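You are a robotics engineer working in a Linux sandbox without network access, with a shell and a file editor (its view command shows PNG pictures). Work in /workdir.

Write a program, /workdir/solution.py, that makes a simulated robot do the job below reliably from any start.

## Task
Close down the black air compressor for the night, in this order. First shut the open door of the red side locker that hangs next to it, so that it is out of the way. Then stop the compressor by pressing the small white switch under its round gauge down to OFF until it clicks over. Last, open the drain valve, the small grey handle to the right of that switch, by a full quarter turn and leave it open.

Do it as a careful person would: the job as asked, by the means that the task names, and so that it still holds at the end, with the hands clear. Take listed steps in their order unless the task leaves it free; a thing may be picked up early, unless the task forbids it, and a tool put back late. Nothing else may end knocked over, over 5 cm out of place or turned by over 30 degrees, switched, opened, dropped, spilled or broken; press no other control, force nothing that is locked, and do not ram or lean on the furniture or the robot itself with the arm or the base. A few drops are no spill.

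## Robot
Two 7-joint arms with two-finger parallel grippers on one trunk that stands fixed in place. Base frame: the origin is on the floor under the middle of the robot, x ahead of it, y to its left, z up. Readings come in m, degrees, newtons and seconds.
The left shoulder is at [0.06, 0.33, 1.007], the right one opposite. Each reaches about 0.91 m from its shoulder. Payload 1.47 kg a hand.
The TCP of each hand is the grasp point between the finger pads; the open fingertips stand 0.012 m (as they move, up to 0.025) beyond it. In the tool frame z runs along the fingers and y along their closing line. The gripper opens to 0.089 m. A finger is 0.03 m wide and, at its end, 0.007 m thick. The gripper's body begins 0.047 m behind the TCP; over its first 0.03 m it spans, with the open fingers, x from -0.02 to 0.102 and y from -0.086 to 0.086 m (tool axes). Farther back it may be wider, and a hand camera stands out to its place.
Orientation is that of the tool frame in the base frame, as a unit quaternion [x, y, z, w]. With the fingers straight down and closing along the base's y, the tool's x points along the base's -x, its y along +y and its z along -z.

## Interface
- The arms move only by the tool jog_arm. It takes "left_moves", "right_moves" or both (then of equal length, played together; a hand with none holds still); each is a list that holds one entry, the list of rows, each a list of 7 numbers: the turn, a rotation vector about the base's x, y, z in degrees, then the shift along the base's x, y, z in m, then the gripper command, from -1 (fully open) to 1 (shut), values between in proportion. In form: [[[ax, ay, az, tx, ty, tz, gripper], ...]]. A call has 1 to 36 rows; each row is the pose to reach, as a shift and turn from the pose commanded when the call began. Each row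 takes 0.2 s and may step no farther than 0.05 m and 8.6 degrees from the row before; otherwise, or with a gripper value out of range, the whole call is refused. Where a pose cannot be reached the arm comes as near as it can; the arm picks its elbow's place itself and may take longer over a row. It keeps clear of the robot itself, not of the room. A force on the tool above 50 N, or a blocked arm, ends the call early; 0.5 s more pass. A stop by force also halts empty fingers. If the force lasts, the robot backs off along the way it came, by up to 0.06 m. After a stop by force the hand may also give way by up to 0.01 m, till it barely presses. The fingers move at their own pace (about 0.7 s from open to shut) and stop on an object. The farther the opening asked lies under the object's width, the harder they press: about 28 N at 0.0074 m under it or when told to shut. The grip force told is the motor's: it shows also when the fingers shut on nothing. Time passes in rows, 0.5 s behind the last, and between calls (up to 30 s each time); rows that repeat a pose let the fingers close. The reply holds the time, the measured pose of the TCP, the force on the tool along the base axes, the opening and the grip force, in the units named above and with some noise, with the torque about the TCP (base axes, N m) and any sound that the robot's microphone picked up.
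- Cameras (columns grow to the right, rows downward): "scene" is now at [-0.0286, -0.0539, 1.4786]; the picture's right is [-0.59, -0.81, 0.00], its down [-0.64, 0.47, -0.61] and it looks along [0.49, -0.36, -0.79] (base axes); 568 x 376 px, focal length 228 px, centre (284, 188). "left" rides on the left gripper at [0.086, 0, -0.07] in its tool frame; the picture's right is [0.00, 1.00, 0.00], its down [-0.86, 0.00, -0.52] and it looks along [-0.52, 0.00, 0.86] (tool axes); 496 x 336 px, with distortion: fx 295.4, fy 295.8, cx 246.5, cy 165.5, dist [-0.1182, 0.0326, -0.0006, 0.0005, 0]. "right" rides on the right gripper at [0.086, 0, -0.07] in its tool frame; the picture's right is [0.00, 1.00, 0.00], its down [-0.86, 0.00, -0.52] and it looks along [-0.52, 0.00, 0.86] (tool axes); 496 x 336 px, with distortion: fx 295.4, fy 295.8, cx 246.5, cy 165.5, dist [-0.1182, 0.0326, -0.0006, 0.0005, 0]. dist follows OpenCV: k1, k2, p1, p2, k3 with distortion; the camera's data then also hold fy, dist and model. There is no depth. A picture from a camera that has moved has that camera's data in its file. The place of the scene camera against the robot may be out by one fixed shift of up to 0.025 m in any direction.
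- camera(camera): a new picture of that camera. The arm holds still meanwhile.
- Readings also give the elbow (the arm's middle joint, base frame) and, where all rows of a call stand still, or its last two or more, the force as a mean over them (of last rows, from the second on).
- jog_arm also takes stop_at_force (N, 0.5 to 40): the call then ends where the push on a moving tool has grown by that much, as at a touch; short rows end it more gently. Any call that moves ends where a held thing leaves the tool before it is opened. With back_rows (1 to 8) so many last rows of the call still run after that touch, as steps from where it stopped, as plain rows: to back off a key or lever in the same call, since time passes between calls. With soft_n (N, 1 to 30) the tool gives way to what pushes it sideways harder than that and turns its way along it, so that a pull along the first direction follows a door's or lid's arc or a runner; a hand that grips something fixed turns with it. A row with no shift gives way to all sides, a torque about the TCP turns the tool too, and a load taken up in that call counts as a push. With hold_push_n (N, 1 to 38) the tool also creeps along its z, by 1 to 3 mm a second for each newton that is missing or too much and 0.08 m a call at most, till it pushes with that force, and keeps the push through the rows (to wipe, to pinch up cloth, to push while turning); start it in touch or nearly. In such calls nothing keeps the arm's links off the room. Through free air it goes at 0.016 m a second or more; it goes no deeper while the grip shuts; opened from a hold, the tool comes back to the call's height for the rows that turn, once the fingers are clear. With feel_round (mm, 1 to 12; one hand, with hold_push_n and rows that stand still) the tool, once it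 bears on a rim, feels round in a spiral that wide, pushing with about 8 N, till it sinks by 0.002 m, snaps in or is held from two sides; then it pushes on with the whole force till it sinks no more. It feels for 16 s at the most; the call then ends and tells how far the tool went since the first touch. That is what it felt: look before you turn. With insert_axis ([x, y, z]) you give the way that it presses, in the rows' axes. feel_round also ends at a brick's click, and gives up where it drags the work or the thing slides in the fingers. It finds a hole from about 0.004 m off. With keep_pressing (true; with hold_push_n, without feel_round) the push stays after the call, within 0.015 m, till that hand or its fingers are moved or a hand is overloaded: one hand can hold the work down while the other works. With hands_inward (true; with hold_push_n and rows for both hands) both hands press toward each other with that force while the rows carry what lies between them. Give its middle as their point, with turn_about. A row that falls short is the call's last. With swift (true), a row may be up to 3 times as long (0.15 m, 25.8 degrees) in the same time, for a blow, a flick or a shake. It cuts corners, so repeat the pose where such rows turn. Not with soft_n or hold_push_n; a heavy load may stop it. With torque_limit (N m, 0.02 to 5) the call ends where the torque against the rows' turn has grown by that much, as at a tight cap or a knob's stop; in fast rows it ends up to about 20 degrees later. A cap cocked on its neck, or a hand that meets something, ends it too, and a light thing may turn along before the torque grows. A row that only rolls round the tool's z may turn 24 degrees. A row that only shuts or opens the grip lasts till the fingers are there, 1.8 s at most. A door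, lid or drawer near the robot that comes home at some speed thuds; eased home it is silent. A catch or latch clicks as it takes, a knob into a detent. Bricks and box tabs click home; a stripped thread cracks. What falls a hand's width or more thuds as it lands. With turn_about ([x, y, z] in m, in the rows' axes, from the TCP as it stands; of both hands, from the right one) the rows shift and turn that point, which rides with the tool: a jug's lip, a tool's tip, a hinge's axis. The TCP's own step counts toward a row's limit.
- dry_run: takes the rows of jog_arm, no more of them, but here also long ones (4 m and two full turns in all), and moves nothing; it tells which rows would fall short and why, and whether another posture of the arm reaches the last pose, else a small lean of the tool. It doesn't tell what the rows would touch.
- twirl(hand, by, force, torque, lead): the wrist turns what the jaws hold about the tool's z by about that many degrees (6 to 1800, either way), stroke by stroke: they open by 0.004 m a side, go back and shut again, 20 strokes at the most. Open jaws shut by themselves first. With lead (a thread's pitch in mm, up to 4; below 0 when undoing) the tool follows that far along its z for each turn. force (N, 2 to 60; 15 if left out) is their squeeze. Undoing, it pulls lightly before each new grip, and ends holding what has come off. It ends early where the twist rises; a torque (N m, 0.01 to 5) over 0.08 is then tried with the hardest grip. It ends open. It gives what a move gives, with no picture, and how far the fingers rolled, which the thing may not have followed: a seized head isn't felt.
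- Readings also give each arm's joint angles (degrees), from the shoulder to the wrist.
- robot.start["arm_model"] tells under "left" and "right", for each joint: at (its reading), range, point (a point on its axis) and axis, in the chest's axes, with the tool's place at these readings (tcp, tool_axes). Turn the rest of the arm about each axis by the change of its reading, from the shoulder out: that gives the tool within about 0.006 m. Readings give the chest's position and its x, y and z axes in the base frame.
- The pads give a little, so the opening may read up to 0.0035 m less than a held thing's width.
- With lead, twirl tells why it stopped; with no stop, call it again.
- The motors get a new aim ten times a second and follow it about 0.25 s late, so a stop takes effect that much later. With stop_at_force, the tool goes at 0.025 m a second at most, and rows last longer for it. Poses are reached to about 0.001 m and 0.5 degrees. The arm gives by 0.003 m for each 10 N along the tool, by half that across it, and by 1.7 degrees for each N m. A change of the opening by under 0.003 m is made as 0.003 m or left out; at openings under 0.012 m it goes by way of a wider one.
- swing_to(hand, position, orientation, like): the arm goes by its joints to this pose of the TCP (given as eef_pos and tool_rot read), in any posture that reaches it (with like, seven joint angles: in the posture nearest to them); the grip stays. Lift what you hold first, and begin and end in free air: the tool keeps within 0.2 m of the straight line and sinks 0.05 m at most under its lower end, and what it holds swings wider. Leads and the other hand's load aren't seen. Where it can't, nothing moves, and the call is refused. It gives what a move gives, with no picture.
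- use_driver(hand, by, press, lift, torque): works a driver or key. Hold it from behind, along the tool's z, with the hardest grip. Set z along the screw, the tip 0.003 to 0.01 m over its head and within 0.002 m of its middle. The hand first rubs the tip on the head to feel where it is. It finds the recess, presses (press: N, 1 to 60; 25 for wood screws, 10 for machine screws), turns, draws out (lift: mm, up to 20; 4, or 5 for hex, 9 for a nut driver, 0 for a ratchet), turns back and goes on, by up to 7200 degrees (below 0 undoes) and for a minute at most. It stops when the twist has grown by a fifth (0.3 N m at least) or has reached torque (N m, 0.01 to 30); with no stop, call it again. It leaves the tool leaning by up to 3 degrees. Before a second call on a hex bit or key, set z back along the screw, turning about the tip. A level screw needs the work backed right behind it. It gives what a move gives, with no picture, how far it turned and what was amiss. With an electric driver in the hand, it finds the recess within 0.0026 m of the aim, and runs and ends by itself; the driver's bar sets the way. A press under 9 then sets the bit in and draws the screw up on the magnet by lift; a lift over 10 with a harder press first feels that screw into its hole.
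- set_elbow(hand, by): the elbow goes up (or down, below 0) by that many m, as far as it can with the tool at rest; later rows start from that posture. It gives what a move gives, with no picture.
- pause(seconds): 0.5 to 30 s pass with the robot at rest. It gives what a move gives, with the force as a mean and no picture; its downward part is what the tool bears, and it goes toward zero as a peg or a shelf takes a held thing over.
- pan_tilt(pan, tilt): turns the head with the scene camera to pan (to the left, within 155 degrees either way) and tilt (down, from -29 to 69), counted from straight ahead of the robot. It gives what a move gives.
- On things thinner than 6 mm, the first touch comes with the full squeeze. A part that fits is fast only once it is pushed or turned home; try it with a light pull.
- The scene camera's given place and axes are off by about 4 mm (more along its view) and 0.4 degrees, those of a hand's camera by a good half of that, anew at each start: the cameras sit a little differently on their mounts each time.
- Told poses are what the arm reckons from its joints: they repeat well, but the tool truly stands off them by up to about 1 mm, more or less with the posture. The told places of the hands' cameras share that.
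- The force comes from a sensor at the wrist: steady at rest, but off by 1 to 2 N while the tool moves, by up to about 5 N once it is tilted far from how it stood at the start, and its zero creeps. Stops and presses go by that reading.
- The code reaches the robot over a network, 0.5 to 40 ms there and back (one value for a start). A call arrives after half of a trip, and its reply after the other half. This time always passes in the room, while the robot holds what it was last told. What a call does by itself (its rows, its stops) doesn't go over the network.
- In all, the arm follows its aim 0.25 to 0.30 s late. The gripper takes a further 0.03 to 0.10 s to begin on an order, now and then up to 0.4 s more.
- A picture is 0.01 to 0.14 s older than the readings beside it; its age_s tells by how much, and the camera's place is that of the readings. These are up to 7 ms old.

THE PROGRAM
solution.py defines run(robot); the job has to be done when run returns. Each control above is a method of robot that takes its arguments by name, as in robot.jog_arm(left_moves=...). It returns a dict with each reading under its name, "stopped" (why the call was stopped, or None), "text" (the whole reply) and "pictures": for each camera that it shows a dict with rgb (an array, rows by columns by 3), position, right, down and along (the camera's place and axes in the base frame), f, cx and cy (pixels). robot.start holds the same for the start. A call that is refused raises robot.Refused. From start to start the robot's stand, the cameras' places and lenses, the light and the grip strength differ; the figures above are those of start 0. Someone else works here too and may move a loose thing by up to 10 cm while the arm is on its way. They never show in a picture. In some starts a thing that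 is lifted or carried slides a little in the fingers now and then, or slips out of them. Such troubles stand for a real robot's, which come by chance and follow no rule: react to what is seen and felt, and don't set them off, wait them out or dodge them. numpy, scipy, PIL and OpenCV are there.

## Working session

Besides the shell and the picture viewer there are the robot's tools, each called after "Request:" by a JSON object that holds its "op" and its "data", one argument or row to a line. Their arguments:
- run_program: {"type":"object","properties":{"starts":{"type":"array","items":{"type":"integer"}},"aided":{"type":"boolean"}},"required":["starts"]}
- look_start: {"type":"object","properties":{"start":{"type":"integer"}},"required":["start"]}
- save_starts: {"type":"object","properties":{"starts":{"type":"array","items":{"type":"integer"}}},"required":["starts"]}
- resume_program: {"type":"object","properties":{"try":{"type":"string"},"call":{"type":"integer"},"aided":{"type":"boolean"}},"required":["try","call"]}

Start 0 reads:
time: 0.0
left_eef_pos: [0.4598, -0.0517, 0.9896]
left_tool_rot: [-0.001, 1.0, 0.0, -0.001]
left_force: [0.0, 0.0, 0.0]
left_ft_torque: [0.0, 0.0, 0.0]
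left_gripper_width: 0.0887
left_grasp_force: 0.1
left_joint angles: [27.5, 16.0, 18.7, 93.8, -5.3, 71.1, -132.7]
left_elbow: [0.166, 0.2561, 1.275]
right_eef_pos: [0.3055, -0.4189, 1.0521]
right_tool_rot: [0.0, 1.0, 0.0, 0.0]
right_force: [0.0, 0.0, 0.0]
right_ft_torque: [0.0, 0.0, 0.0]
right_gripper_width: 0.0887
right_grasp_force: 0.0
right_joint angles: [-58.3, -49.6, 24.6, 138.2, 18.5, 88.7, 137.8]
right_elbow: [-0.0222, -0.155, 1.2331]
chest position: [0.0001, 0.0001, 1.0072]
chest axes: [[1.0, 0.0, 0.0], [0.0, 1.0, 0.0], [0.0, 0.0, 1.0]]
head pan, tilt: [-36.3, 52.2]
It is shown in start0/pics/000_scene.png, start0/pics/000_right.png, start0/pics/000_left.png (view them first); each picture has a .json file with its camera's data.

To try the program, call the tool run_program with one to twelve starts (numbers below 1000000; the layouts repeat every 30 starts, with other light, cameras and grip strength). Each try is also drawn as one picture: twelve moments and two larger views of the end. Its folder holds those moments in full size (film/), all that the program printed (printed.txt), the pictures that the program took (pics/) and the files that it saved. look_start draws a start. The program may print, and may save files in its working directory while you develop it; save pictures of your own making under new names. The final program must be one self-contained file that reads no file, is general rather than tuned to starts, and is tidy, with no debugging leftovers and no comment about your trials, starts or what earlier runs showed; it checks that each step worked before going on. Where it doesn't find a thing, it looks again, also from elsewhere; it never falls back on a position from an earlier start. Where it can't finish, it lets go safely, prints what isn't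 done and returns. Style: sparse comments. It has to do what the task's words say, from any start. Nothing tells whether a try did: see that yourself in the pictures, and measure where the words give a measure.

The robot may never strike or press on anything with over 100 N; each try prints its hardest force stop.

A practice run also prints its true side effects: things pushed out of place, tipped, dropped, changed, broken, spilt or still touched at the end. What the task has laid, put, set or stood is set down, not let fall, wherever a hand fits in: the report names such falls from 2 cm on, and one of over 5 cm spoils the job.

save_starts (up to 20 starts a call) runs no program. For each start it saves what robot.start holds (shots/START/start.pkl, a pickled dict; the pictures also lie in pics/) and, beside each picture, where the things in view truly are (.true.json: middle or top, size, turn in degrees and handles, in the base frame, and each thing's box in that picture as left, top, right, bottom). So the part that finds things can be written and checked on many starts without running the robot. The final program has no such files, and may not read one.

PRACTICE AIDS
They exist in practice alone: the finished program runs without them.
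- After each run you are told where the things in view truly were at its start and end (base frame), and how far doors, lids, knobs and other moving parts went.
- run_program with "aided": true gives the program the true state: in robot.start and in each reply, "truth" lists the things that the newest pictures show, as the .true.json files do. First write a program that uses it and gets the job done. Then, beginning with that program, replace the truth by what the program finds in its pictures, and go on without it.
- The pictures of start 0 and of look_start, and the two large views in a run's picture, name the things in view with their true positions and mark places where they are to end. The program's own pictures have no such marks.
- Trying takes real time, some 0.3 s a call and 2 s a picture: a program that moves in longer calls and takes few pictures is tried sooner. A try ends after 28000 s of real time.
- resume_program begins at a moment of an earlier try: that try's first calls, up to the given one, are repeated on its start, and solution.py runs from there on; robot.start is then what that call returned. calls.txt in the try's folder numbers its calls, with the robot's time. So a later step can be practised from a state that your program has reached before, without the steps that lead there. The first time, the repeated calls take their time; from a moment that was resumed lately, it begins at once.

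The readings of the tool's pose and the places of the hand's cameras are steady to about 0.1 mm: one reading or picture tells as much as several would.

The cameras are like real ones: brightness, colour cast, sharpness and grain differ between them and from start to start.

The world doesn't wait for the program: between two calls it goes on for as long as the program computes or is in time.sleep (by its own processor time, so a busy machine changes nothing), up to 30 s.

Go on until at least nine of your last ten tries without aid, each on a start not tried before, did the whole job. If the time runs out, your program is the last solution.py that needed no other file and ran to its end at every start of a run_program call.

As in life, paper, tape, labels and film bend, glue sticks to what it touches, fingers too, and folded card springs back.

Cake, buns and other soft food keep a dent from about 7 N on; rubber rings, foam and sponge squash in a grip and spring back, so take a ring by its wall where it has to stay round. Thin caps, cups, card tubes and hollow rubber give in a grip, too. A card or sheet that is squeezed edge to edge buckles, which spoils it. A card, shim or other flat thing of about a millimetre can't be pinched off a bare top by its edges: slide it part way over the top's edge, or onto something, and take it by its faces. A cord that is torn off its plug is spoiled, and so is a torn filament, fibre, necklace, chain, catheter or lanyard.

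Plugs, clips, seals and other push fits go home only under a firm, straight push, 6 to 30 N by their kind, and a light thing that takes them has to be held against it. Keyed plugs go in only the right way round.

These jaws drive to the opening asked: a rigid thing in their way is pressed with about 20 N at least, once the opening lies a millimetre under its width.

```bash
cd /workdir; ls -laR . | head -50; cat start0/pics/*.json
```

```text
.:
total 16
drwxr-xr-x  4 agent agent 4096 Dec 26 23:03 .
drwxr-xr-x 22 root  root  4096 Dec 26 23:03 ..
drwxr-xr-x  2 agent agent 4096 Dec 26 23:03 pics
drwxr-xr-x  3 agent agent 4096 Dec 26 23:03 start0

./pics:
total 8
drwxr-xr-x 2 agent agent 4096 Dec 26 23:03 .
drwxr-xr-x 4 agent agent 4096 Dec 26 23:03 ..

./start0:
total 12
drwxr-xr-x 3 agent agent 4096 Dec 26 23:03 .
drwxr-xr-x 4 agent agent 4096 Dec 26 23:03 ..
drwxr-xr-x 2 agent agent 4096 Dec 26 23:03 pics

./start0/pics:
total 712
drwxr-xr-x 2 agent agent   4096 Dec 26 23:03 .
drwxr-xr-x 3 agent agent   4096 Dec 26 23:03 ..
-rw-r--r-- 1 agent agent    274 Jan  1  1970 000_left.json
-rw-r--r-- 1 agent agent 213749 Jan  1  1970 000_left.png
-rw-r--r-- 1 agent agent    276 Jan  1  1970 000_right.json
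-rw-r--r-- 1 agent agent 237674 Jan  1  1970 000_right.png
-rw-r--r-- 1 agent agent    200 Jan  1  1970 000_scene.json
-rw-r--r-- 1 agent agent 246679 Jan  1  1970 000_scene.png
{"position": [0.373, -0.0525, 1.0601], "right": [-0.0012, 1.0, 0.0009], "down": [0.8563, 0.0005, 0.5164], "along": [0.5164, 0.0014, -0.8564], "f": 295.4, "cx": 246.5, "cy": 165.5, "fy": 295.8, "dist": [-0.1182, 0.0326, -0.0006, 0.0005, 0], "model": "radial", "age_s": 0.016}{"position": [0.2191, -0.4186, 1.1231], "right": [-0.0001, 1.0, 0.0003], "down": [0.8557, -0.0001, 0.5176], "along": [0.5176, 0.0003, -0.8557], "f": 295.4, "cx": 246.5, "cy": 165.5, "fy": 295.8, "dist": [-0.1182, 0.0326, -0.0006, 0.0005, 0], "model": "radial", "age_s": 0.035}{"position": [-0.0286, -0.0539, 1.4786], "right": [-0.5922, -0.8058, 0.0], "down": [-0.6363, 0.4676, -0.6136], "along": [0.4944, -0.3634, -0.7896], "f": 228.1, "cx": 284.0, "cy": 188.0, "age_s": 0.04}
```

View /workdir/start0/pics/000_scene.png

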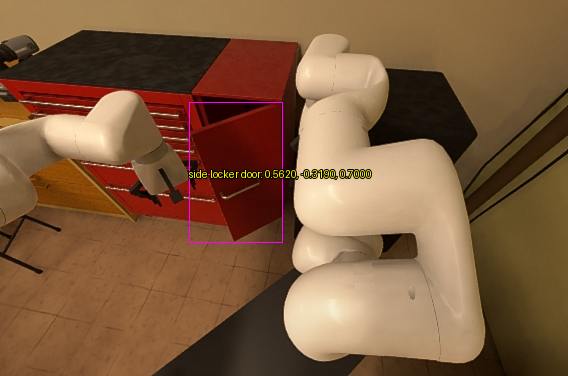

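View /workdir/start0/pics/000_right.png

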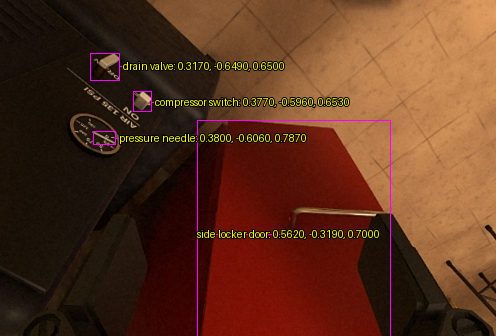

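View /workdir/start0/pics/000_left.png

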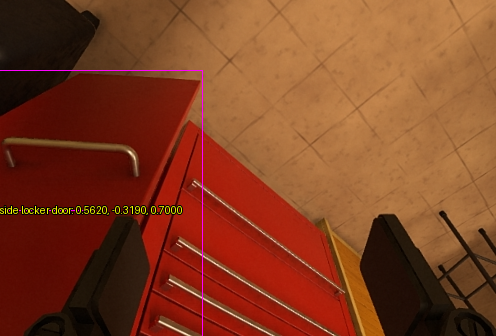

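Request:
{"op": "save_starts", "data": {
  "starts": [0,1,2,3,4,5,6,7,8,9,10,11,12,13,14,15,16,17,18,19]
}}

```text
shots/0: start.pkl, pics/000_scene.true.json, pics/000_right.true.json, pics/000_left.true.json
shots/1: start.pkl, pics/000_scene.true.json, pics/000_right.true.json, pics/000_left.true.json
shots/2: start.pkl, pics/000_scene.true.json, pics/000_right.true.json, pics/000_left.true.json
shots/3: start.pkl, pics/000_scene.true.json, pics/000_right.true.json, pics/000_left.true.json
shots/4: start.pkl, pics/000_scene.true.json, pics/000_right.true.json, pics/000_left.true.json
shots/5: start.pkl, pics/000_scene.true.json, pics/000_right.true.json, pics/000_left.true.json
shots/6: start.pkl, pics/000_scene.true.json, pics/000_right.true.json, pics/000_left.true.json
shots/7: start.pkl, pics/000_scene.true.json, pics/000_right.true.json, pics/000_left.true.json
shots/8: start.pkl, pics/000_scene.true.json, pics/000_right.true.json, pics/000_left.true.json
shots/9: start.pkl, pics/000_scene.true.json, pics/000_right.true.json, pics/000_left.true.json
shots/10: start.pkl, pics/000_scene.true.json, pics/000_right.true.json, pics/000_left.true.json
shots/11: start.pkl, pics/000_scene.true.json, pics/000_right.true.json, pics/000_left.true.json
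shots/12: start.pkl, pics/000_scene.true.json, pics/000_right.true.json, pics/000_left.true.json
shots/13: start.pkl, pics/000_scene.true.json, pics/000_right.true.json, pics/000_left.true.json
shots/14: start.pkl, pics/000_scene.true.json, pics/000_right.true.json, pics/000_left.true.json
shots/15: start.pkl, pics/000_scene.true.json, pics/000_right.true.json, pics/000_left.true.json
shots/16: start.pkl, pics/000_scene.true.json, pics/000_right.true.json, pics/000_left.true.json
shots/17: start.pkl, pics/000_scene.true.json, pics/000_right.true.json, pics/000_left.true.json
shots/18: start.pkl, pics/000_scene.true.json, pics/000_right.true.json, pics/000_left.true.json
shots/19: start.pkl, pics/000_scene.true.json, pics/000_right.true.json, pics/000_left.true.json
```

Request:
{"op": "look_start", "data": {
  "start": 1
}}

```text
time: 0.0
left_eef_pos: [0.4447, 0.1267, 1.0126]
left_tool_rot: [0.0, 1.0, 0.0, -0.001]
left_force: [0.0, 0.0, 0.0]
left_ft_torque: [0.0, 0.0, 0.0]
left_gripper_width: 0.0888
left_grasp_force: 0.0
left_joint angles: [40.6, -8.2, -12.0, 118.1, -1.8, 70.0, -150.7]
left_elbow: [0.0741, 0.332, 1.3042]
right_eef_pos: [0.4126, -0.2101, 1.0602]
right_tool_rot: [0.0, 1.0, 0.0, 0.0]
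right_force: [0.0, 0.0, 0.0]
right_ft_torque: [0.0, 0.0, 0.0]
right_gripper_width: 0.0888
right_grasp_force: 0.0
right_joint angles: [79.6, -33.5, -46.1, 121.0, -23.6, 84.2, -138.7]
right_elbow: [0.0729, -0.466, 1.2712]
chest position: [0.0002, -0.0001, 1.0071]
chest axes: [[1.0, -0.0004, 0.0], [0.0004, 1.0, 0.0], [0.0, 0.0, 1.0]]
head pan, tilt: [-4.9, 52.1]
pictures: runs/002_start1/pics/000_scene.png, runs/002_start1/pics/000_right.png, runs/002_start1/pics/000_left.png
```

Request:
{"op": "save_starts", "data": {
  "starts": [20,21,22,23,24,25,26,27,28,29,30,31,32,33,34,35,36,37,38,39]
}}

```text
shots/20: start.pkl, pics/000_scene.true.json, pics/000_right.true.json, pics/000_left.true.json
shots/21: start.pkl, pics/000_scene.true.json, pics/000_right.true.json, pics/000_left.true.json
shots/22: start.pkl, pics/000_scene.true.json, pics/000_right.true.json, pics/000_left.true.json
shots/23: start.pkl, pics/000_scene.true.json, pics/000_right.true.json, pics/000_left.true.json
shots/24: start.pkl, pics/000_scene.true.json, pics/000_right.true.json, pics/000_left.true.json
shots/25: start.pkl, pics/000_scene.true.json, pics/000_right.true.json, pics/000_left.true.json
shots/26: start.pkl, pics/000_scene.true.json, pics/000_right.true.json, pics/000_left.true.json
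shots/27: start.pkl, pics/000_scene.true.json, pics/000_right.true.json, pics/000_left.true.json
shots/28: start.pkl, pics/000_scene.true.json, pics/000_right.true.json, pics/000_left.true.json
shots/29: start.pkl, pics/000_scene.true.json, pics/000_right.true.json, pics/000_left.true.json
shots/30: start.pkl, pics/000_scene.true.json, pics/000_right.true.json, pics/000_left.true.json
shots/31: start.pkl, pics/000_scene.true.json, pics/000_right.true.json, pics/000_left.true.json
shots/32: start.pkl, pics/000_scene.true.json, pics/000_right.true.json, pics/000_left.true.json
shots/33: start.pkl, pics/000_scene.true.json, pics/000_right.true.json, pics/000_left.true.json
shots/34: start.pkl, pics/000_scene.true.json, pics/000_right.true.json, pics/000_left.true.json
shots/35: start.pkl, pics/000_scene.true.json, pics/000_right.true.json, pics/000_left.true.json
shots/36: start.pkl, pics/000_scene.true.json, pics/000_right.true.json, pics/000_left.true.json
shots/37: start.pkl, pics/000_scene.true.json, pics/000_right.true.json, pics/000_left.true.json
shots/38: start.pkl, pics/000_scene.true.json, pics/000_right.true.json, pics/000_left.true.json
shots/39: start.pkl, pics/000_scene.true.json, pics/000_right.true.json, pics/000_left.true.json
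```

```bash
cd /workdir; ls -R shots/0; for f in shots/0/pics/*.true.json; do echo $f; cat $f; echo; done; python3 -c "
import pickle,pprint
d=pickle.load(open('shots/0/start.pkl','rb'))
for k,v in d.items():
    if k=='pictures':
        for c,p in v.items(): print(c,{a:(b if a!='rgb' else b.shape) for a,b in p.items()})
    else: print(k); pprint.pprint(v)
"; nproc; free -g; python3 -V; pip list 2>/dev/null
```

```text
shots/0:
pics
start.pkl

shots/0/pics:
000_left.json
000_left.png
000_left.true.json
000_right.json
000_right.png
000_right.true.json
000_scene.json
000_scene.png
000_scene.true.json
shots/0/pics/000_left.true.json
{"time_s": 0.0, "things": [{"name": "side locker door", "centre": [0.562, -0.319, 0.7], "handles": [[0.524, -0.266, 0.765]], "moves": "turns", "axis": [0.0, 0.0, 1.0], "pivot": [0.54, -0.472, 0.334], "now": 40.0, "shut_open": [0.0, 100.0], "box": [-14, 70, 202, 347]}, {"name": "compressor switch", "centre": [0.377, -0.596, 0.653], "handles": [[0.371, -0.59, 0.656]], "moves": "turns", "axis": [0.71, 0.71, 0.0], "pivot": [0.388, -0.607, 0.645], "now": 25.0, "shut_open": [-25.0, 25.0]}, {"name": "drain valve", "centre": [0.317, -0.649, 0.65], "handles": [[0.311, -0.643, 0.63]], "moves": "turns", "axis": [-0.71, 0.71, 0.0], "pivot": [0.322, -0.654, 0.66], "now": -0.0, "shut_open": [0.0, 90.0]}, {"name": "pressure needle", "centre": [0.38, -0.606, 0.787], "moves": "turns", "axis": [0.71, -0.71, 0.0], "pivot": [0.373, -0.613, 0.79], "now": -107.3, "shut_open": [-135.0, 135.0]}]}
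shots/0/pics/000_right.true.json
{"time_s": 0.0, "things": [{"name": "side locker door", "centre": [0.562, -0.319, 0.7], "handles": [[0.524, -0.266, 0.765]], "moves": "turns", "axis": [0.0, 0.0, 1.0], "pivot": [0.54, -0.472, 0.334], "now": 40.0, "shut_open": [0.0, 100.0], "box": [197, 120, 390, 347]}, {"name": "compressor switch", "centre": [0.377, -0.596, 0.653], "handles": [[0.371, -0.59, 0.656]], "moves": "turns", "axis": [0.71, 0.71, 0.0], "pivot": [0.388, -0.607, 0.645], "now": 25.0, "shut_open": [-25.0, 25.0], "box": [133, 91, 151, 111]}, {"name": "drain valve", "centre": [0.317, -0.649, 0.65], "handles": [[0.311, -0.643, 0.63]], "moves": "turns", "axis": [-0.71, 0.71, 0.0], "pivot": [0.322, -0.654, 0.66], "now": -0.0, "shut_open": [0.0, 90.0], "box": [90, 53, 119, 80]}, {"name": "pressure needle", "centre": [0.38, -0.606, 0.787], "moves": "turns", "axis": [0.71, -0.71, 0.0], "pivot": [0.373, -0.613, 0.79], "now": -107.3, "shut_open": [-135.0, 135.0], "box": [93, 131, 115, 144]}]}
shots/0/pics/000_scene.true.json
{"time_s": 0.0, "things": [{"name": "side locker door", "centre": [0.562, -0.319, 0.7], "handles": [[0.524, -0.266, 0.765]], "moves": "turns", "axis": [0.0, 0.0, 1.0], "pivot": [0.54, -0.472, 0.334], "now": 40.0, "shut_open": [0.0, 100.0], "box": [189, 102, 282, 242]}, {"name": "compressor switch", "centre": [0.377, -0.596, 0.653], "handles": [[0.371, -0.59, 0.656]], "moves": "turns", "axis": [0.71, 0.71, 0.0], "pivot": [0.388, -0.607, 0.645], "now": 25.0, "shut_open": [-25.0, 25.0]}, {"name": "drain valve", "centre": [0.317, -0.649, 0.65], "handles": [[0.311, -0.643, 0.63]], "moves": "turns", "axis": [-0.71, 0.71, 0.0], "pivot": [0.322, -0.654, 0.66], "now": -0.0, "shut_open": [0.0, 90.0]}, {"name": "pressure needle", "centre": [0.38, -0.606, 0.787], "moves":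 "turns", "axis": [0.71, -0.71, 0.0], "pivot": [0.373, -0.613, 0.79], "now": -107.3, "shut_open": [-135.0, 135.0]}]}
stopped
None
text
('time: 0.0\n'
 'left_eef_pos: [0.4598, -0.0517, 0.9896]\n'
 'left_tool_rot: [-0.001, 1.0, 0.0, -0.001]\n'
 'left_force: [0.0, 0.0, 0.0]\n'
 'left_ft_torque: [0.0, 0.0, 0.0]\n'
 'left_gripper_width: 0.0887\n'
 'left_grasp_force: 0.1\n'
 'left_joint angles: [27.5, 16.0, 18.7, 93.8, -5.3, 71.1, -132.7]\n'
 'left_elbow: [0.166, 0.2561, 1.275]\n'
 'right_eef_pos: [0.3055, -0.4189, 1.0521]\n'
 'right_tool_rot: [0.0, 1.0, 0.0, 0.0]\n'
 'right_force: [0.0, 0.0, 0.0]\n'
 'right_ft_torque: [0.0, 0.0, 0.0]\n'
 'right_gripper_width: 0.0887\n'
 'right_grasp_force: 0.0\n'
 'right_joint angles: [-58.3, -49.6, 24.6, 138.2, 18.5, 88.7, 137.8]\n'
 'right_elbow: [-0.0222, -0.155, 1.2331]\n'
 'chest position: [0.0001, 0.0001, 1.0072]\n'
 'chest axes: [[1.0, 0.0, 0.0], [0.0, 1.0, 0.0], [0.0, 0.0, 1.0]]\n'
 'head pan, tilt: [-36.3, 52.2]')
time
0.0
left_eef_pos
[0.4598, -0.0517, 0.9896]
left_tool_rot
[-0.001, 1.0, 0.0, -0.001]
left_force
[0.0, 0.0, 0.0]
left_ft_torque
[0.0, 0.0, 0.0]
left_gripper_width
0.0887
left_grasp_force
0.1
left_joint angles
[27.5, 16.0, 18.7, 93.8, -5.3, 71.1, -132.7]
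left_elbow
[0.166, 0.2561, 1.275]
right_eef_pos
[0.3055, -0.4189, 1.0521]
right_tool_rot
[0.0, 1.0, 0.0, 0.0]
right_force
[0.0, 0.0, 0.0]
right_ft_torque
[0.0, 0.0, 0.0]
right_gripper_width
0.0887
right_grasp_force
0.0
right_joint angles
[-58.3, -49.6, 24.6, 138.2, 18.5, 88.7, 137.8]
right_elbow
[-0.0222, -0.155, 1.2331]
chest position
[0.0001, 0.0001, 1.0072]
chest axes
[[1.0, 0.0, 0.0], [0.0, 1.0, 0.0], [0.0, 0.0, 1.0]]
head pan, tilt
[-36.3, 52.2]
scene {'position': array([-0.0286, -0.0539,  1.4786]), 'right': array([-0.5922, -0.8058,  0.    ]), 'down': array([-0.6363,  0.4676, -0.6136]), 'along': array([ 0.4944, -0.3634, -0.7896]), 'f': 228.1, 'cx': 284.0, 'cy': 188.0, 'age_s': 0.04, 'rgb': (376, 568, 3)}
right {'position': array([ 0.2191, -0.4186,  1.1231]), 'right': array([-1.e-04,  1.e+00,  3.e-04]), 'down': array([ 8.557e-01, -1.000e-04,  5.176e-01]), 'along': array([ 5.176e-01,  3.000e-04, -8.557e-01]), 'f': 295.4, 'cx': 246.5, 'cy': 165.5, 'fy': 295.8, 'dist': array([-0.1182,  0.0326, -0.0006,  0.0005,  0.    ]), 'model': 'radial', 'age_s': 0.035, 'rgb': (336, 496, 3)}
left {'position': array([ 0.373 , -0.0525,  1.0601]), 'right': array([-1.2e-03,  1.0e+00,  9.0e-04]), 'down': array([8.563e-01, 5.000e-04, 5.164e-01]), 'along': array([ 0.5164,  0.0014, -0.8564]), 'f': 295.4, 'cx': 246.5, 'cy': 165.5, 'fy': 295.8, 'dist': array([-0.1182,  0.0326, -0.0006,  0.0005,  0.    ]), 'model': 'radial', 'age_s': 0.016, 'rgb': (336, 496, 3)}
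arm_model
{'left': {'at': [27.51, 16.04, 18.69, 93.81, -5.31, 71.1, -132.66],
          'axis': [[0.0, 0.0, -1.0],
                   [0.4619, 0.8869, 0.0],
                   [-0.245, 0.1276, -0.9611],
                   [0.7107, 0.6979, -0.0885],
                   [-0.6417, 0.6947, 0.3249],
                   [0.7343, 0.6788, -0.001],
                   [0.0014, 0.0, 1.0]],
          'point': [[0.06, 0.33, 0.0],
                    [0.06, 0.33, 0.0],
                    [0.1318, 0.2926, 0.2816],
                    [0.1664, 0.2556, 0.2679],
                    [0.4085, 0.0042, 0.2296],
                    [0.4085, 0.0042, 0.2296],
                    [0.46, -0.0516, 0.1325]],
          'range': [[-175.0, 175.0],
                    [-116.0, 118.0],
                    [-175.0, 175.0],
                    [-3.0, 181.0],
                    [-175.0, 175.0],
                    [-95.0, 178.0],
                    [-175.0, 175.0]],
          'slides': [False, False, False, False, False, False, False],
          'tcp': [0.4598, -0.0516, -0.0173],
          'tool_axes': [[-1.0, -0.0015, 0.0014],
                        [-0.0015, 1.0, 0.0],
                        [-0.0014, 0.0, -1.0]]},
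 'right': {'at': [-58.33, -49.58, 24.64, 138.23, 18.51, 88.69, 137.78],
           'axis': [[0.0, 0.0, 1.0],
                    [0.8511, 0.5251, 0.0],
                    [-0.3998, 0.6479, 0.6484],
                    [0.6316, 0.7073, -0.3174],
                    [0.7407, -0.6715, -0.0227],
                    [0.6717, 0.7408, -0.0001],
                    [0.0001, -0.0002, -1.0]],
           'point': [[0.06, -0.33, 0.0],
                     [0.06, -0.33, 0.0],
                     [-0.0571, -0.1402, 0.19],
                     [-0.0223, -0.155, 0.2263],
                     [0.2492, -0.3679, 0.292],
                     [0.2492, -0.3679, 0.292],
                     [0.3055, -0.4189, 0.195]],
           'range': [[-175.0, 175.0],
                     [-116.0, 118.0],
                     [-175.0, 175.0],
                     [-3.0, 181.0],
                     [-175.0, 175.0],
                     [-95.0, 178.0],
                     [-175.0, 175.0]],
           'slides': [False, False, False, False, False, False, False],
           'tcp': [0.3055, -0.419, 0.0452],
           'tool_axes': [[-1.0, -0.0004, -0.0001],
                         [-0.0004, 1.0, -0.0002],
                         [0.0001, -0.0002, -1.0]]}}
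2
               total        used        free      shared  buff/cache   available
Mem:               3           0           3           0           0           3
Swap:              0           0           0
Python 3.13.15
```

```bash
cd /workdir; cat > tab.py <<'E'
import pickle,json,numpy as np
for s in range(40):
    d=pickle.load(open(f'shots/{s}/start.pkl','rb'))
    T={}
    for c in ['scene','left','right']:
        for t in json.load(open(f'shots/{s}/pics/000_{c}.true.json'))['things']:
            T.setdefault(t['name'],t)
    D=T['side locker door'];S=T.get('compressor switch');V=T.get('drain valve')
    print(s,'door',D['pivot'],D['centre'],D['handles'],D['axis'][2],D['now'],'| sw',S and (S['pivot'],S['axis'],S['now']),'| v',V and (V['pivot'],V['now']), d['head pan, tilt'], [k for k in T if k not in ('side locker door','compressor switch','drain valve','pressure needle')])
    print('    L',d['left_eef_pos'],'R',d['right_eef_pos'],d['chest position'],d['left_tool_rot'],d['right_tool_rot'], d['pictures']['scene']['f'], d['pictures']['left']['f'])
E
python3 tab.py
cat > mont.py <<'E'
import sys,cv2,numpy as np
def mont(files,out,cols,scale=1.0,gamma=1.0,labels=None):
    ims=[]
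    for i,f in enumerate(files):
        im=cv2.imread(f) if isinstance(f,str) else f
        if gamma!=1: im=(255*(im/255.)**gamma).astype(np.uint8)
        im=cv2.resize(im,None,fx=scale,fy=scale,interpolation=cv2.INTER_AREA if scale<1 else cv2.INTER_CUBIC)
        cv2.putText(im,labels[i] if labels else str(i),(3,15),0,0.5,(0,255,255),1)
        ims.append(im)
    h=max(i.shape[0] for i in ims);w=max(i.shape[1] for i in ims)
    rows=(len(ims)+cols-1)//cols
    M=np.zeros((rows*h,cols*w,3),np.uint8)
    for i,im in enumerate(ims): M[i//cols*h:i//cols*h+im.shape[0],i%cols*w:i%cols*w+im.shape[1]]=im
    cv2.imwrite(out,M)
E
python3 -c "
from mont import *
mont([f'shots/{s}/pics/000_scene.png' for s in range(0,12)],'/tmp/m0.png',3,1,0.7)
mont([f'shots/{s}/pics/000_scene.png' for s in range(12,30)],'/tmp/m1.png',4,0.8,0.7,[str(s) for s in range(12,30)])
"
```

```text
0 door [0.54, -0.472, 0.334] [0.562, -0.319, 0.7] [[0.524, -0.266, 0.765]] 1.0 40.0 | sw ([0.388, -0.607, 0.645], [0.71, 0.71, 0.0], 25.0) | v ([0.322, -0.654, 0.66], -0.0) [-36.3, 52.2] []
    L [0.4598, -0.0517, 0.9896] R [0.3055, -0.4189, 1.0521] [0.0001, 0.0001, 1.0072] [-0.001, 1.0, 0.0, -0.001] [0.0, 1.0, 0.0, 0.0] 228.1 295.4
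1 door [0.716, -0.002, 0.334] [0.623, 0.121, 0.7] [[0.559, 0.132, 0.765]] 1.0 40.0 | sw ([0.704, -0.205, 0.645], [0.0, 1.0, 0.0], 25.0) | v ([0.69, -0.285, 0.66], -0.0) [-4.9, 52.1] []
    L [0.4447, 0.1267, 1.0126] R [0.4126, -0.2101, 1.0602] [0.0002, -0.0001, 1.0071] [0.0, 1.0, 0.0, -0.001] [0.0, 1.0, 0.0, 0.0] 241.5 295.4
2 door [0.766, -0.002, 0.334] [0.673, 0.121, 0.7] [[0.609, 0.132, 0.765]] 1.0 40.0 | sw ([0.754, -0.205, 0.645], [0.0, 1.0, 0.0], 25.0) | v ([0.74, -0.285, 0.66], -0.0) [11.0, 41.2] []
    L [0.4367, 0.1538, 1.0445] R [0.435, -0.2716, 1.0464] [0.0001, 0.0001, 1.007] [0.0, 1.0, -0.001, 0.001] [0.001, 1.0, 0.0, 0.0] 244.4 295.4
3 door [0.472, 0.54, 0.334] [0.319, 0.562, 0.7] [[0.266, 0.524, 0.765]] 1.0 40.0 | sw ([0.607, 0.388, 0.645], [-0.71, 0.71, 0.0], 25.0) | v ([0.654, 0.322, 0.66], -0.0) [46.0, 54.7] ['top tool chest drawer', 'second tool chest drawer']
    L [0.0684, 0.7302, 1.056] R [0.4622, 0.0255, 1.0598] [-0.0001, -0.0002, 1.007] [0.0, 1.0, -0.001, 0.0] [-0.001, 1.0, 0.0, 0.0] 247.5 295.4
4 door [0.716, -0.002, 0.334] [0.623, 0.122, 0.7] [[0.559, 0.132, 0.765]] 1.0 40.0 | sw ([0.704, -0.205, 0.645], [0.0, 1.0, 0.0], 25.0) | v ([0.69, -0.285, 0.66], -0.0) [-9.9, 51.5] []
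    L [0.4921, 0.137, 0.9707] R [0.5702, -0.3363, 0.9962] [0.0001, -0.0001, 1.007] [0.0, 1.0, 0.001, -0.001] [0.0, 1.0, 0.0, 0.001] 266.5 295.4
5 door [0.766, -0.002, 0.334] [0.673, 0.121, 0.7] [[0.609, 0.132, 0.765]] 1.0 40.0 | sw ([0.754, -0.205, 0.645], [0.0, 1.0, 0.0], 25.0) | v ([0.74, -0.285, 0.66], -0.0) [8.6, 46.8] []
    L [0.4808, 0.1065, 0.9561] R [0.4512, -0.2665, 0.9701] [-0.0001, -0.0001, 1.0069] [0.0, 1.0, 0.0, 0.0] [0.0, 1.0, 0.0, 0.0] 253.8 295.4
6 door [0.472, 0.54, 0.334] [0.319, 0.562, 0.7] [[0.266, 0.524, 0.765]] 1.0 40.0 | sw ([0.607, 0.388, 0.645], [-0.71, 0.71, 0.0], 25.0) | v ([0.654, 0.322, 0.66], -0.0) [55.6, 49.8] ['top tool chest drawer', 'second tool chest drawer']
    L [0.068, 0.7301, 1.0596] R [0.4575, 0.0716, 0.9615] [-0.0001, 0.0, 1.007] [0.0, 1.0, -0.001, 0.0] [0.0, 1.0, 0.0, 0.001] 294.9 295.4
7 door [0.716, -0.002, 0.334] [0.623, 0.121, 0.7] [[0.559, 0.132, 0.765]] 1.0 40.0 | sw ([0.704, -0.205, 0.645], [0.0, 1.0, 0.0], 25.0) | v ([0.69, -0.285, 0.66], -0.0) [-2.6, 49.1] []
    L [0.4501, 0.1083, 0.9866] R [0.4063, -0.2203, 1.0419] [0.0001, -0.0001, 1.0072] [0.0, 1.0, 0.0, 0.0] [-0.001, 1.0, 0.002, 0.0] 219.5 295.4
8 door [0.766, -0.002, 0.334] [0.673, 0.121, 0.7] [[0.609, 0.132, 0.765]] 1.0 40.0 | sw ([0.754, -0.205, 0.645], [0.0, 1.0, 0.0], 25.0) | v ([0.74, -0.285, 0.66], -0.0) [18.1, 47.3] []
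    L [0.4376, 0.1516, 1.0596] R [0.4227, -0.1891, 1.0449] [0.0002, 0.0001, 1.007] [0.0, 1.0, 0.0, 0.0] [0.001, 1.0, 0.0, 0.001] 238.3 295.4
9 door [0.54, -0.472, 0.334] [0.562, -0.319, 0.7] [[0.524, -0.266, 0.765]] 1.0 40.0 | sw ([0.388, -0.607, 0.645], [0.71, 0.71, 0.0], 25.0) | v ([0.322, -0.654, 0.66], -0.0) [-19.8, 46.7] []
    L [0.4582, -0.0659, 0.9893] R [0.4038, -0.4332, 1.0446] [-0.0, -0.0001, 1.0069] [0.0, 1.0, 0.0, 0.0] [0.001, 1.0, 0.001, -0.001] 272.7 295.4
10 door [0.716, -0.002, 0.334] [0.623, 0.121, 0.7] [[0.559, 0.132, 0.765]] 1.0 40.0 | sw ([0.704, -0.205, 0.645], [0.0, 1.0, 0.0], 25.0) | v ([0.69, -0.285, 0.66], -0.0) [-1.4, 46.7] []
    L [0.4451, 0.1271, 1.0212] R [0.4437, -0.2239, 1.0121] [0.0, 0.0, 1.007] [0.001, 1.0, 0.0, -0.001] [0.001, 1.0, 0.0, 0.0] 274.8 295.4
11 door [0.766, -0.002, 0.334] [0.673, 0.121, 0.7] [[0.609, 0.132, 0.765]] 1.0 40.0 | sw ([0.754, -0.205, 0.645], [0.0, 1.0, 0.0], 25.0) | v ([0.74, -0.285, 0.66], -0.0) [18.8, 46.3] []
    L [0.441, 0.141, 1.0132] R [0.4229, -0.1885, 1.0355] [-0.0001, -0.0001, 1.007] [0.001, 1.0, 0.0, 0.0] [0.001, 1.0, 0.0, 0.0] 244.6 295.4
12 door [0.54, -0.472, 0.334] [0.562, -0.319, 0.7] [[0.524, -0.266, 0.765]] 1.0 40.0 | sw ([0.388, -0.607, 0.645], [0.71, 0.71, 0.0], 25.0) | v ([0.322, -0.654, 0.66], -0.0) [-16.8, 45.8] []
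    L [0.3884, -0.051, 1.0607] R [0.3852, -0.473, 1.0602] [-0.0001, 0.0, 1.007] [0.0, 1.0, 0.0, 0.0] [0.001, 1.0, 0.0, 0.0] 220.9 295.4
13 door [0.716, -0.002, 0.334] [0.623, 0.121, 0.7] [[0.559, 0.132, 0.765]] 1.0 40.0 | sw ([0.704, -0.205, 0.645], [0.0, 1.0, 0.0], 25.0) | v ([0.69, -0.285, 0.66], -0.0) [15.3, 50.6] []
    L [0.4329, 0.162, 1.0566] R [0.4897, -0.2708, 1.0083] [-0.0, -0.0002, 1.007] [0.002, 1.0, 0.0, -0.001] [0.001, 1.0, 0.0, 0.0] 260.4 295.4
14 door [0.766, -0.002, 0.334] [0.673, 0.121, 0.7] [[0.609, 0.132, 0.765]] 1.0 40.0 | sw ([0.754, -0.205, 0.645], [0.0, 1.0, 0.0], 25.0) | v ([0.74, -0.285, 0.66], -0.0) [8.7, 47.1] []
    L [0.4384, 0.1475, 0.9985] R [0.5179, -0.2364, 0.9742] [-0.0001, 0.0, 1.0072] [0.003, 1.0, 0.001, 0.001] [0.001, 1.0, 0.0, 0.0] 254.6 295.4
15 door [0.472, 0.54, 0.334] [0.319, 0.562, 0.7] [[0.266, 0.524, 0.765]] 1.0 40.0 | sw ([0.607, 0.388, 0.645], [-0.71, 0.71, 0.0], 25.0) | v ([0.654, 0.322, 0.66], -0.0) [32.4, 47.8] ['top tool chest drawer', 'second tool chest drawer', 'third tool chest drawer']
    L [0.0683, 0.7305, 1.0362] R [0.4584, 0.0658, 1.0179] [0.0002, 0.0, 1.0069] [0.0, 1.0, 0.0, 0.0] [0.0, 1.0, 0.0, 0.0] 216.4 295.4
16 door [0.716, -0.002, 0.334] [0.623, 0.121, 0.7] [[0.559, 0.132, 0.765]] 1.0 40.0 | sw ([0.704, -0.205, 0.645], [0.0, 1.0, 0.0], 25.0) | v ([0.69, -0.285, 0.66], -0.0) [5.2, 51.0] []
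    L [0.4466, 0.1202, 0.9996] R [0.4577, -0.3181, 0.9774] [-0.0001, 0.0001, 1.0071] [0.001, 1.0, 0.0, -0.001] [0.0, 1.0, 0.0, 0.0] 289.5 295.4
17 door [0.766, -0.002, 0.334] [0.673, 0.121, 0.7] [[0.609, 0.132, 0.765]] 1.0 40.0 | sw ([0.754, -0.205, 0.645], [0.0, 1.0, 0.0], 25.0) | v ([0.74, -0.285, 0.66], -0.0) [10.9, 48.0] []
    L [0.3838, 0.0781, 1.0576] R [0.4021, -0.2288, 1.0598] [-0.0, -0.0002, 1.007] [-0.001, 1.0, 0.0, 0.0] [0.001, 1.0, -0.001, -0.001] 245.7 295.4
18 door [0.54, -0.472, 0.334] [0.562, -0.319, 0.7] [[0.524, -0.266, 0.765]] 1.0 40.0 | sw ([0.388, -0.607, 0.645], [0.71, 0.71, 0.0], 25.0) | v None [-21.5, 43.9] []
    L [0.3848, -0.0724, 1.0604] R [0.4352, -0.4706, 1.0455] [-0.0001, -0.0002, 1.0069] [0.0, 1.0, 0.0, 0.0] [0.0, 1.0, 0.001, 0.0] 221.9 295.4
19 door [0.716, -0.002, 0.334] [0.623, 0.121, 0.7] [[0.559, 0.132, 0.765]] 1.0 40.0 | sw ([0.704, -0.205, 0.645], [0.0, 1.0, 0.0], 25.0) | v ([0.69, -0.285, 0.66], -0.0) [2.8, 48.0] []
    L [0.5093, 0.1214, 0.9605] R [0.4528, -0.3001, 1.0371] [0.0, 0.0001, 1.0071] [0.001, 1.0, 0.0, 0.0] [0.0, 1.0, -0.001, 0.0] 235.0 295.4
20 door [0.766, -0.002, 0.334] [0.673, 0.121, 0.7] [[0.609, 0.132, 0.765]] 1.0 40.0 | sw ([0.754, -0.205, 0.645], [0.0, 1.0, 0.0], 25.0) | v ([0.74, -0.285, 0.66], -0.0) [11.5, 44.7] []
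    L [0.4399, 0.1452, 0.9868] R [0.4201, -0.194, 1.0598] [0.0001, 0.0001, 1.0069] [0.0, 1.0, 0.0, 0.0] [0.0, 1.0, 0.001, 0.001] 237.6 295.4
21 door [0.716, -0.002, 0.334] [0.623, 0.121, 0.7] [[0.559, 0.132, 0.765]] 1.0 40.0 | sw ([0.704, -0.205, 0.645], [0.0, 1.0, 0.0], 25.0) | v ([0.69, -0.285, 0.66], -0.0) [5.7, 45.3] []
    L [0.4651, 0.1605, 0.9621] R [0.425, -0.2696, 1.0384] [0.0001, 0.0002, 1.007] [0.001, 1.0, 0.0, -0.001] [0.0, 1.0, 0.0, 0.0] 283.9 295.4
22 door [0.766, -0.002, 0.334] [0.673, 0.121, 0.7] [[0.609, 0.132, 0.765]] 1.0 40.0 | sw ([0.754, -0.205, 0.645], [0.0, 1.0, 0.0], 25.0) | v ([0.74, -0.285, 0.66], -0.0) [-0.6, 43.5] []
    L [0.5044, 0.1756, 0.9514] R [0.4076, -0.22, 1.0555] [-0.0001, -0.0001, 1.0071] [0.0, 1.0, 0.0, 0.0] [0.002, 1.0, 0.0, 0.002] 233.3 295.4
23 door [0.716, -0.002, 0.334] [0.623, 0.121, 0.7] [[0.559, 0.132, 0.765]] 1.0 40.0 | sw ([0.704, -0.205, 0.645], [0.0, 1.0, 0.0], 25.0) | v ([0.69, -0.285, 0.66], -0.0) [0.3, 45.3] []
    L [0.4433, 0.133, 1.0482] R [0.4197, -0.1948, 1.0303] [-0.0001, -0.0, 1.007] [0.0, 1.0, 0.0, 0.0] [0.0, 1.0, 0.001, 0.0] 267.8 295.4
24 door [0.766, -0.002, 0.334] [0.673, 0.121, 0.7] [[0.609, 0.132, 0.765]] 1.0 40.0 | sw ([0.754, -0.205, 0.645], [0.0, 1.0, 0.0], 25.0) | v ([0.74, -0.285, 0.66], -0.0) [-0.8, 47.7] []
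    L [0.4481, 0.1181, 1.0454] R [0.3973, -0.2377, 1.0605] [0.0002, -0.0001, 1.007] [-0.001, 1.0, 0.001, 0.0] [0.001, 1.0, 0.0, 0.001] 265.4 295.4
25 door [0.716, -0.002, 0.334] [0.623, 0.121, 0.7] [[0.559, 0.132, 0.765]] 1.0 40.0 | sw ([0.704, -0.205, 0.645], [0.0, 1.0, 0.0], 25.0) | v ([0.69, -0.285, 0.66], -0.0) [18.9, 46.1] []
    L [0.4299, 0.1711, 1.0367] R [0.3932, -0.2425, 1.0601] [-0.0, -0.0001, 1.0071] [0.0, 1.0, 0.0, 0.0] [0.0, 1.0, -0.002, 0.0] 250.1 295.4
26 door [0.766, -0.002, 0.334] [0.673, 0.121, 0.7] [[0.609, 0.132, 0.765]] 1.0 40.0 | sw ([0.754, -0.205, 0.645], [0.0, 1.0, 0.0], 25.0) | v ([0.74, -0.285, 0.66], -0.0) [2.3, 47.1] []
    L [0.4291, 0.1724, 1.0373] R [0.5724, -0.3008, 0.9559] [0.0002, 0.0, 1.0069] [0.002, 1.0, 0.0, 0.001] [0.001, 1.0, 0.0, 0.001] 283.5 295.4
27 door [0.766, -0.002, 0.334] [0.673, 0.121, 0.7] [[0.609, 0.132, 0.765]] 1.0 40.0 | sw ([0.754, -0.205, 0.645], [0.0, 1.0, 0.0], 25.0) | v ([0.74, -0.285, 0.66], -0.0) [-6.8, 50.5] []
    L [0.4363, 0.1534, 1.0219] R [0.4633, -0.2574, 1.0003] [-0.0001, -0.0001, 1.0069] [0.001, 1.0, 0.0, 0.0] [0.002, 1.0, 0.0, 0.0] 291.9 295.4
28 door [0.766, -0.002, 0.334] [0.673, 0.121, 0.7] [[0.609, 0.132, 0.765]] 1.0 40.0 | sw ([0.754, -0.205, 0.645], [0.0, 1.0, 0.0], 25.0) | v ([0.74, -0.285, 0.66], -0.0) [1.2, 45.9] []
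    L [0.5163, 0.1369, 0.9591] R [0.4588, -0.2454, 0.9643] [-0.0, 0.0002, 1.007] [0.0, 1.0, 0.0, 0.0] [0.0, 1.0, 0.0, 0.0] 240.9 295.4
29 door [0.766, -0.002, 0.334] [0.673, 0.122, 0.7] [[0.609, 0.132, 0.765]] 1.0 40.0 | sw ([0.754, -0.205, 0.645], [0.0, 1.0, 0.0], 25.0) | v ([0.74, -0.285, 0.66], -0.0) [2.4, 43.8] []
    L [0.4529, 0.0957, 1.0413] R [0.5431, -0.3399, 0.9876] [0.0001, 0.0001, 1.007] [0.0, 1.0, 0.0, 0.0] [0.001, 1.0, -0.001, 0.0] 225.6 295.4
30 door [0.54, -0.472, 0.334] [0.562, -0.319, 0.7] [[0.524, -0.266, 0.765]] 1.0 40.0 | sw ([0.388, -0.607, 0.645], [0.71, 0.71, 0.0], 25.0) | v ([0.322, -0.654, 0.66], -0.0) [-29.5, 43.6] []
    L [0.463, -0.0035, 0.9825] R [0.4036, -0.4897, 1.0604] [0.0, -0.0001, 1.007] [0.001, 1.0, 0.0, 0.001] [-0.001, 1.0, 0.001, 0.0] 252.0 295.4
31 door [0.716, -0.002, 0.334] [0.623, 0.121, 0.7] [[0.559, 0.132, 0.765]] 1.0 40.0 | sw ([0.704, -0.205, 0.645], [0.0, 1.0, 0.0], 25.0) | v ([0.69, -0.285, 0.66], -0.0) [5.2, 47.9] []
    L [0.4368, 0.1513, 1.0603] R [0.408, -0.2201, 1.0481] [-0.0, -0.0, 1.007] [-0.001, 1.0, -0.001, -0.001] [0.001, 1.0, -0.001, 0.001] 274.6 295.4
32 door [0.766, -0.002, 0.334] [0.673, 0.121, 0.7] [[0.609, 0.132, 0.765]] 1.0 40.0 | sw ([0.754, -0.205, 0.645], [0.0, 1.0, 0.0], 25.0) | v ([0.74, -0.285, 0.66], -0.0) [11.5, 45.3] []
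    L [0.4935, 0.2032, 0.9816] R [0.5473, -0.3051, 0.9551] [0.0001, 0.0002, 1.007] [0.001, 1.0, 0.0, 0.0] [0.002, 1.0, 0.0, 0.001] 265.1 295.4
33 door [0.472, 0.54, 0.334] [0.319, 0.562, 0.7] [[0.266, 0.524, 0.765]] 1.0 40.0 | sw ([0.607, 0.388, 0.645], [-0.71, 0.71, 0.0], 25.0) | v ([0.654, 0.322, 0.66], -0.0) [35.9, 45.0] ['top tool chest drawer', 'second tool chest drawer']
    L [0.0681, 0.7298, 1.0603] R [0.4616, 0.0372, 0.9745] [0.0, -0.0, 1.0069] [0.001, 1.0, -0.001, -0.001] [0.0, 1.0, 0.0, 0.0] 221.5 295.4
34 door [0.716, -0.002, 0.334] [0.623, 0.121, 0.7] [[0.559, 0.132, 0.765]] 1.0 40.0 | sw ([0.704, -0.205, 0.645], [0.0, 1.0, 0.0], 25.0) | v ([0.69, -0.285, 0.66], -0.0) [8.1, 50.7] []
    L [0.4307, 0.1683, 1.0601] R [0.3974, -0.2361, 1.0427] [-0.0003, -0.0001, 1.0068] [0.0, 1.0, 0.001, 0.0] [0.001, 1.0, 0.0, 0.0] 229.5 295.4
35 door [0.766, -0.002, 0.334] [0.673, 0.121, 0.7] [[0.609, 0.132, 0.765]] 1.0 40.0 | sw ([0.754, -0.205, 0.645], [0.0, 1.0, 0.0], 25.0) | v ([0.74, -0.285, 0.66], -0.0) [1.4, 51.8] []
    L [0.5047, 0.175, 0.9555] R [0.3884, -0.2519, 1.0589] [-0.0002, -0.0001, 1.007] [0.0, 1.0, 0.0, 0.001] [0.0, 1.0, 0.0, 0.001] 227.9 295.4
36 door [0.472, 0.54, 0.334] [0.319, 0.562, 0.7] [[0.266, 0.524, 0.765]] 1.0 40.0 | sw ([0.607, 0.388, 0.645], [-0.71, 0.71, 0.0], 25.0) | v ([0.654, 0.322, 0.66], -0.0) [38.1, 46.8] ['top tool chest drawer', 'second tool chest drawer', 'third tool chest drawer', 'fourth tool chest drawer']
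    L [0.0684, 0.7304, 0.9641] R [0.4611, 0.0416, 1.0083] [-0.0001, 0.0, 1.0071] [0.0, 1.0, 0.0, 0.0] [0.0, 1.0, 0.0, 0.0] 214.2 295.4
37 door [0.716, -0.002, 0.334] [0.623, 0.121, 0.7] [[0.559, 0.132, 0.765]] 1.0 40.0 | sw ([0.704, -0.205, 0.645], [0.0, 1.0, 0.0], 25.0) | v ([0.69, -0.285, 0.66], -0.0) [4.9, 55.0] []
    L [0.4423, 0.1358, 1.0197] R [0.4895, -0.2836, 0.9663] [0.0002, 0.0001, 1.0071] [0.001, 1.0, 0.0, 0.0] [0.001, 1.0, 0.001, 0.0] 227.3 295.4
38 door [0.766, -0.002, 0.334] [0.673, 0.121, 0.7] [[0.609, 0.132, 0.765]] 1.0 40.0 | sw ([0.754, -0.205, 0.645], [0.0, 1.0, 0.0], 25.0) | v ([0.74, -0.285, 0.66], -0.0) [-0.7, 41.5] []
    L [0.4292, 0.1728, 1.0485] R [0.4659, -0.2059, 0.9832] [-0.0001, 0.0001, 1.0071] [0.002, 1.0, 0.002, 0.0] [0.001, 1.0, -0.001, 0.0] 258.1 295.4
39 door [0.54, -0.472, 0.334] [0.562, -0.319, 0.7] [[0.524, -0.266, 0.765]] 1.0 40.0 | sw ([0.388, -0.607, 0.645], [0.71, 0.71, 0.0], 25.0) | v ([0.322, -0.654, 0.66], -0.0) [-16.5, 51.5] []
    L [0.4572, -0.0709, 0.9643] R [0.4242, -0.4457, 1.048] [0.0, 0.0, 1.0069] [0.0, 1.0, 0.001, 0.0] [0.0, 1.0, 0.0, 0.0] 249.2 295.4
```

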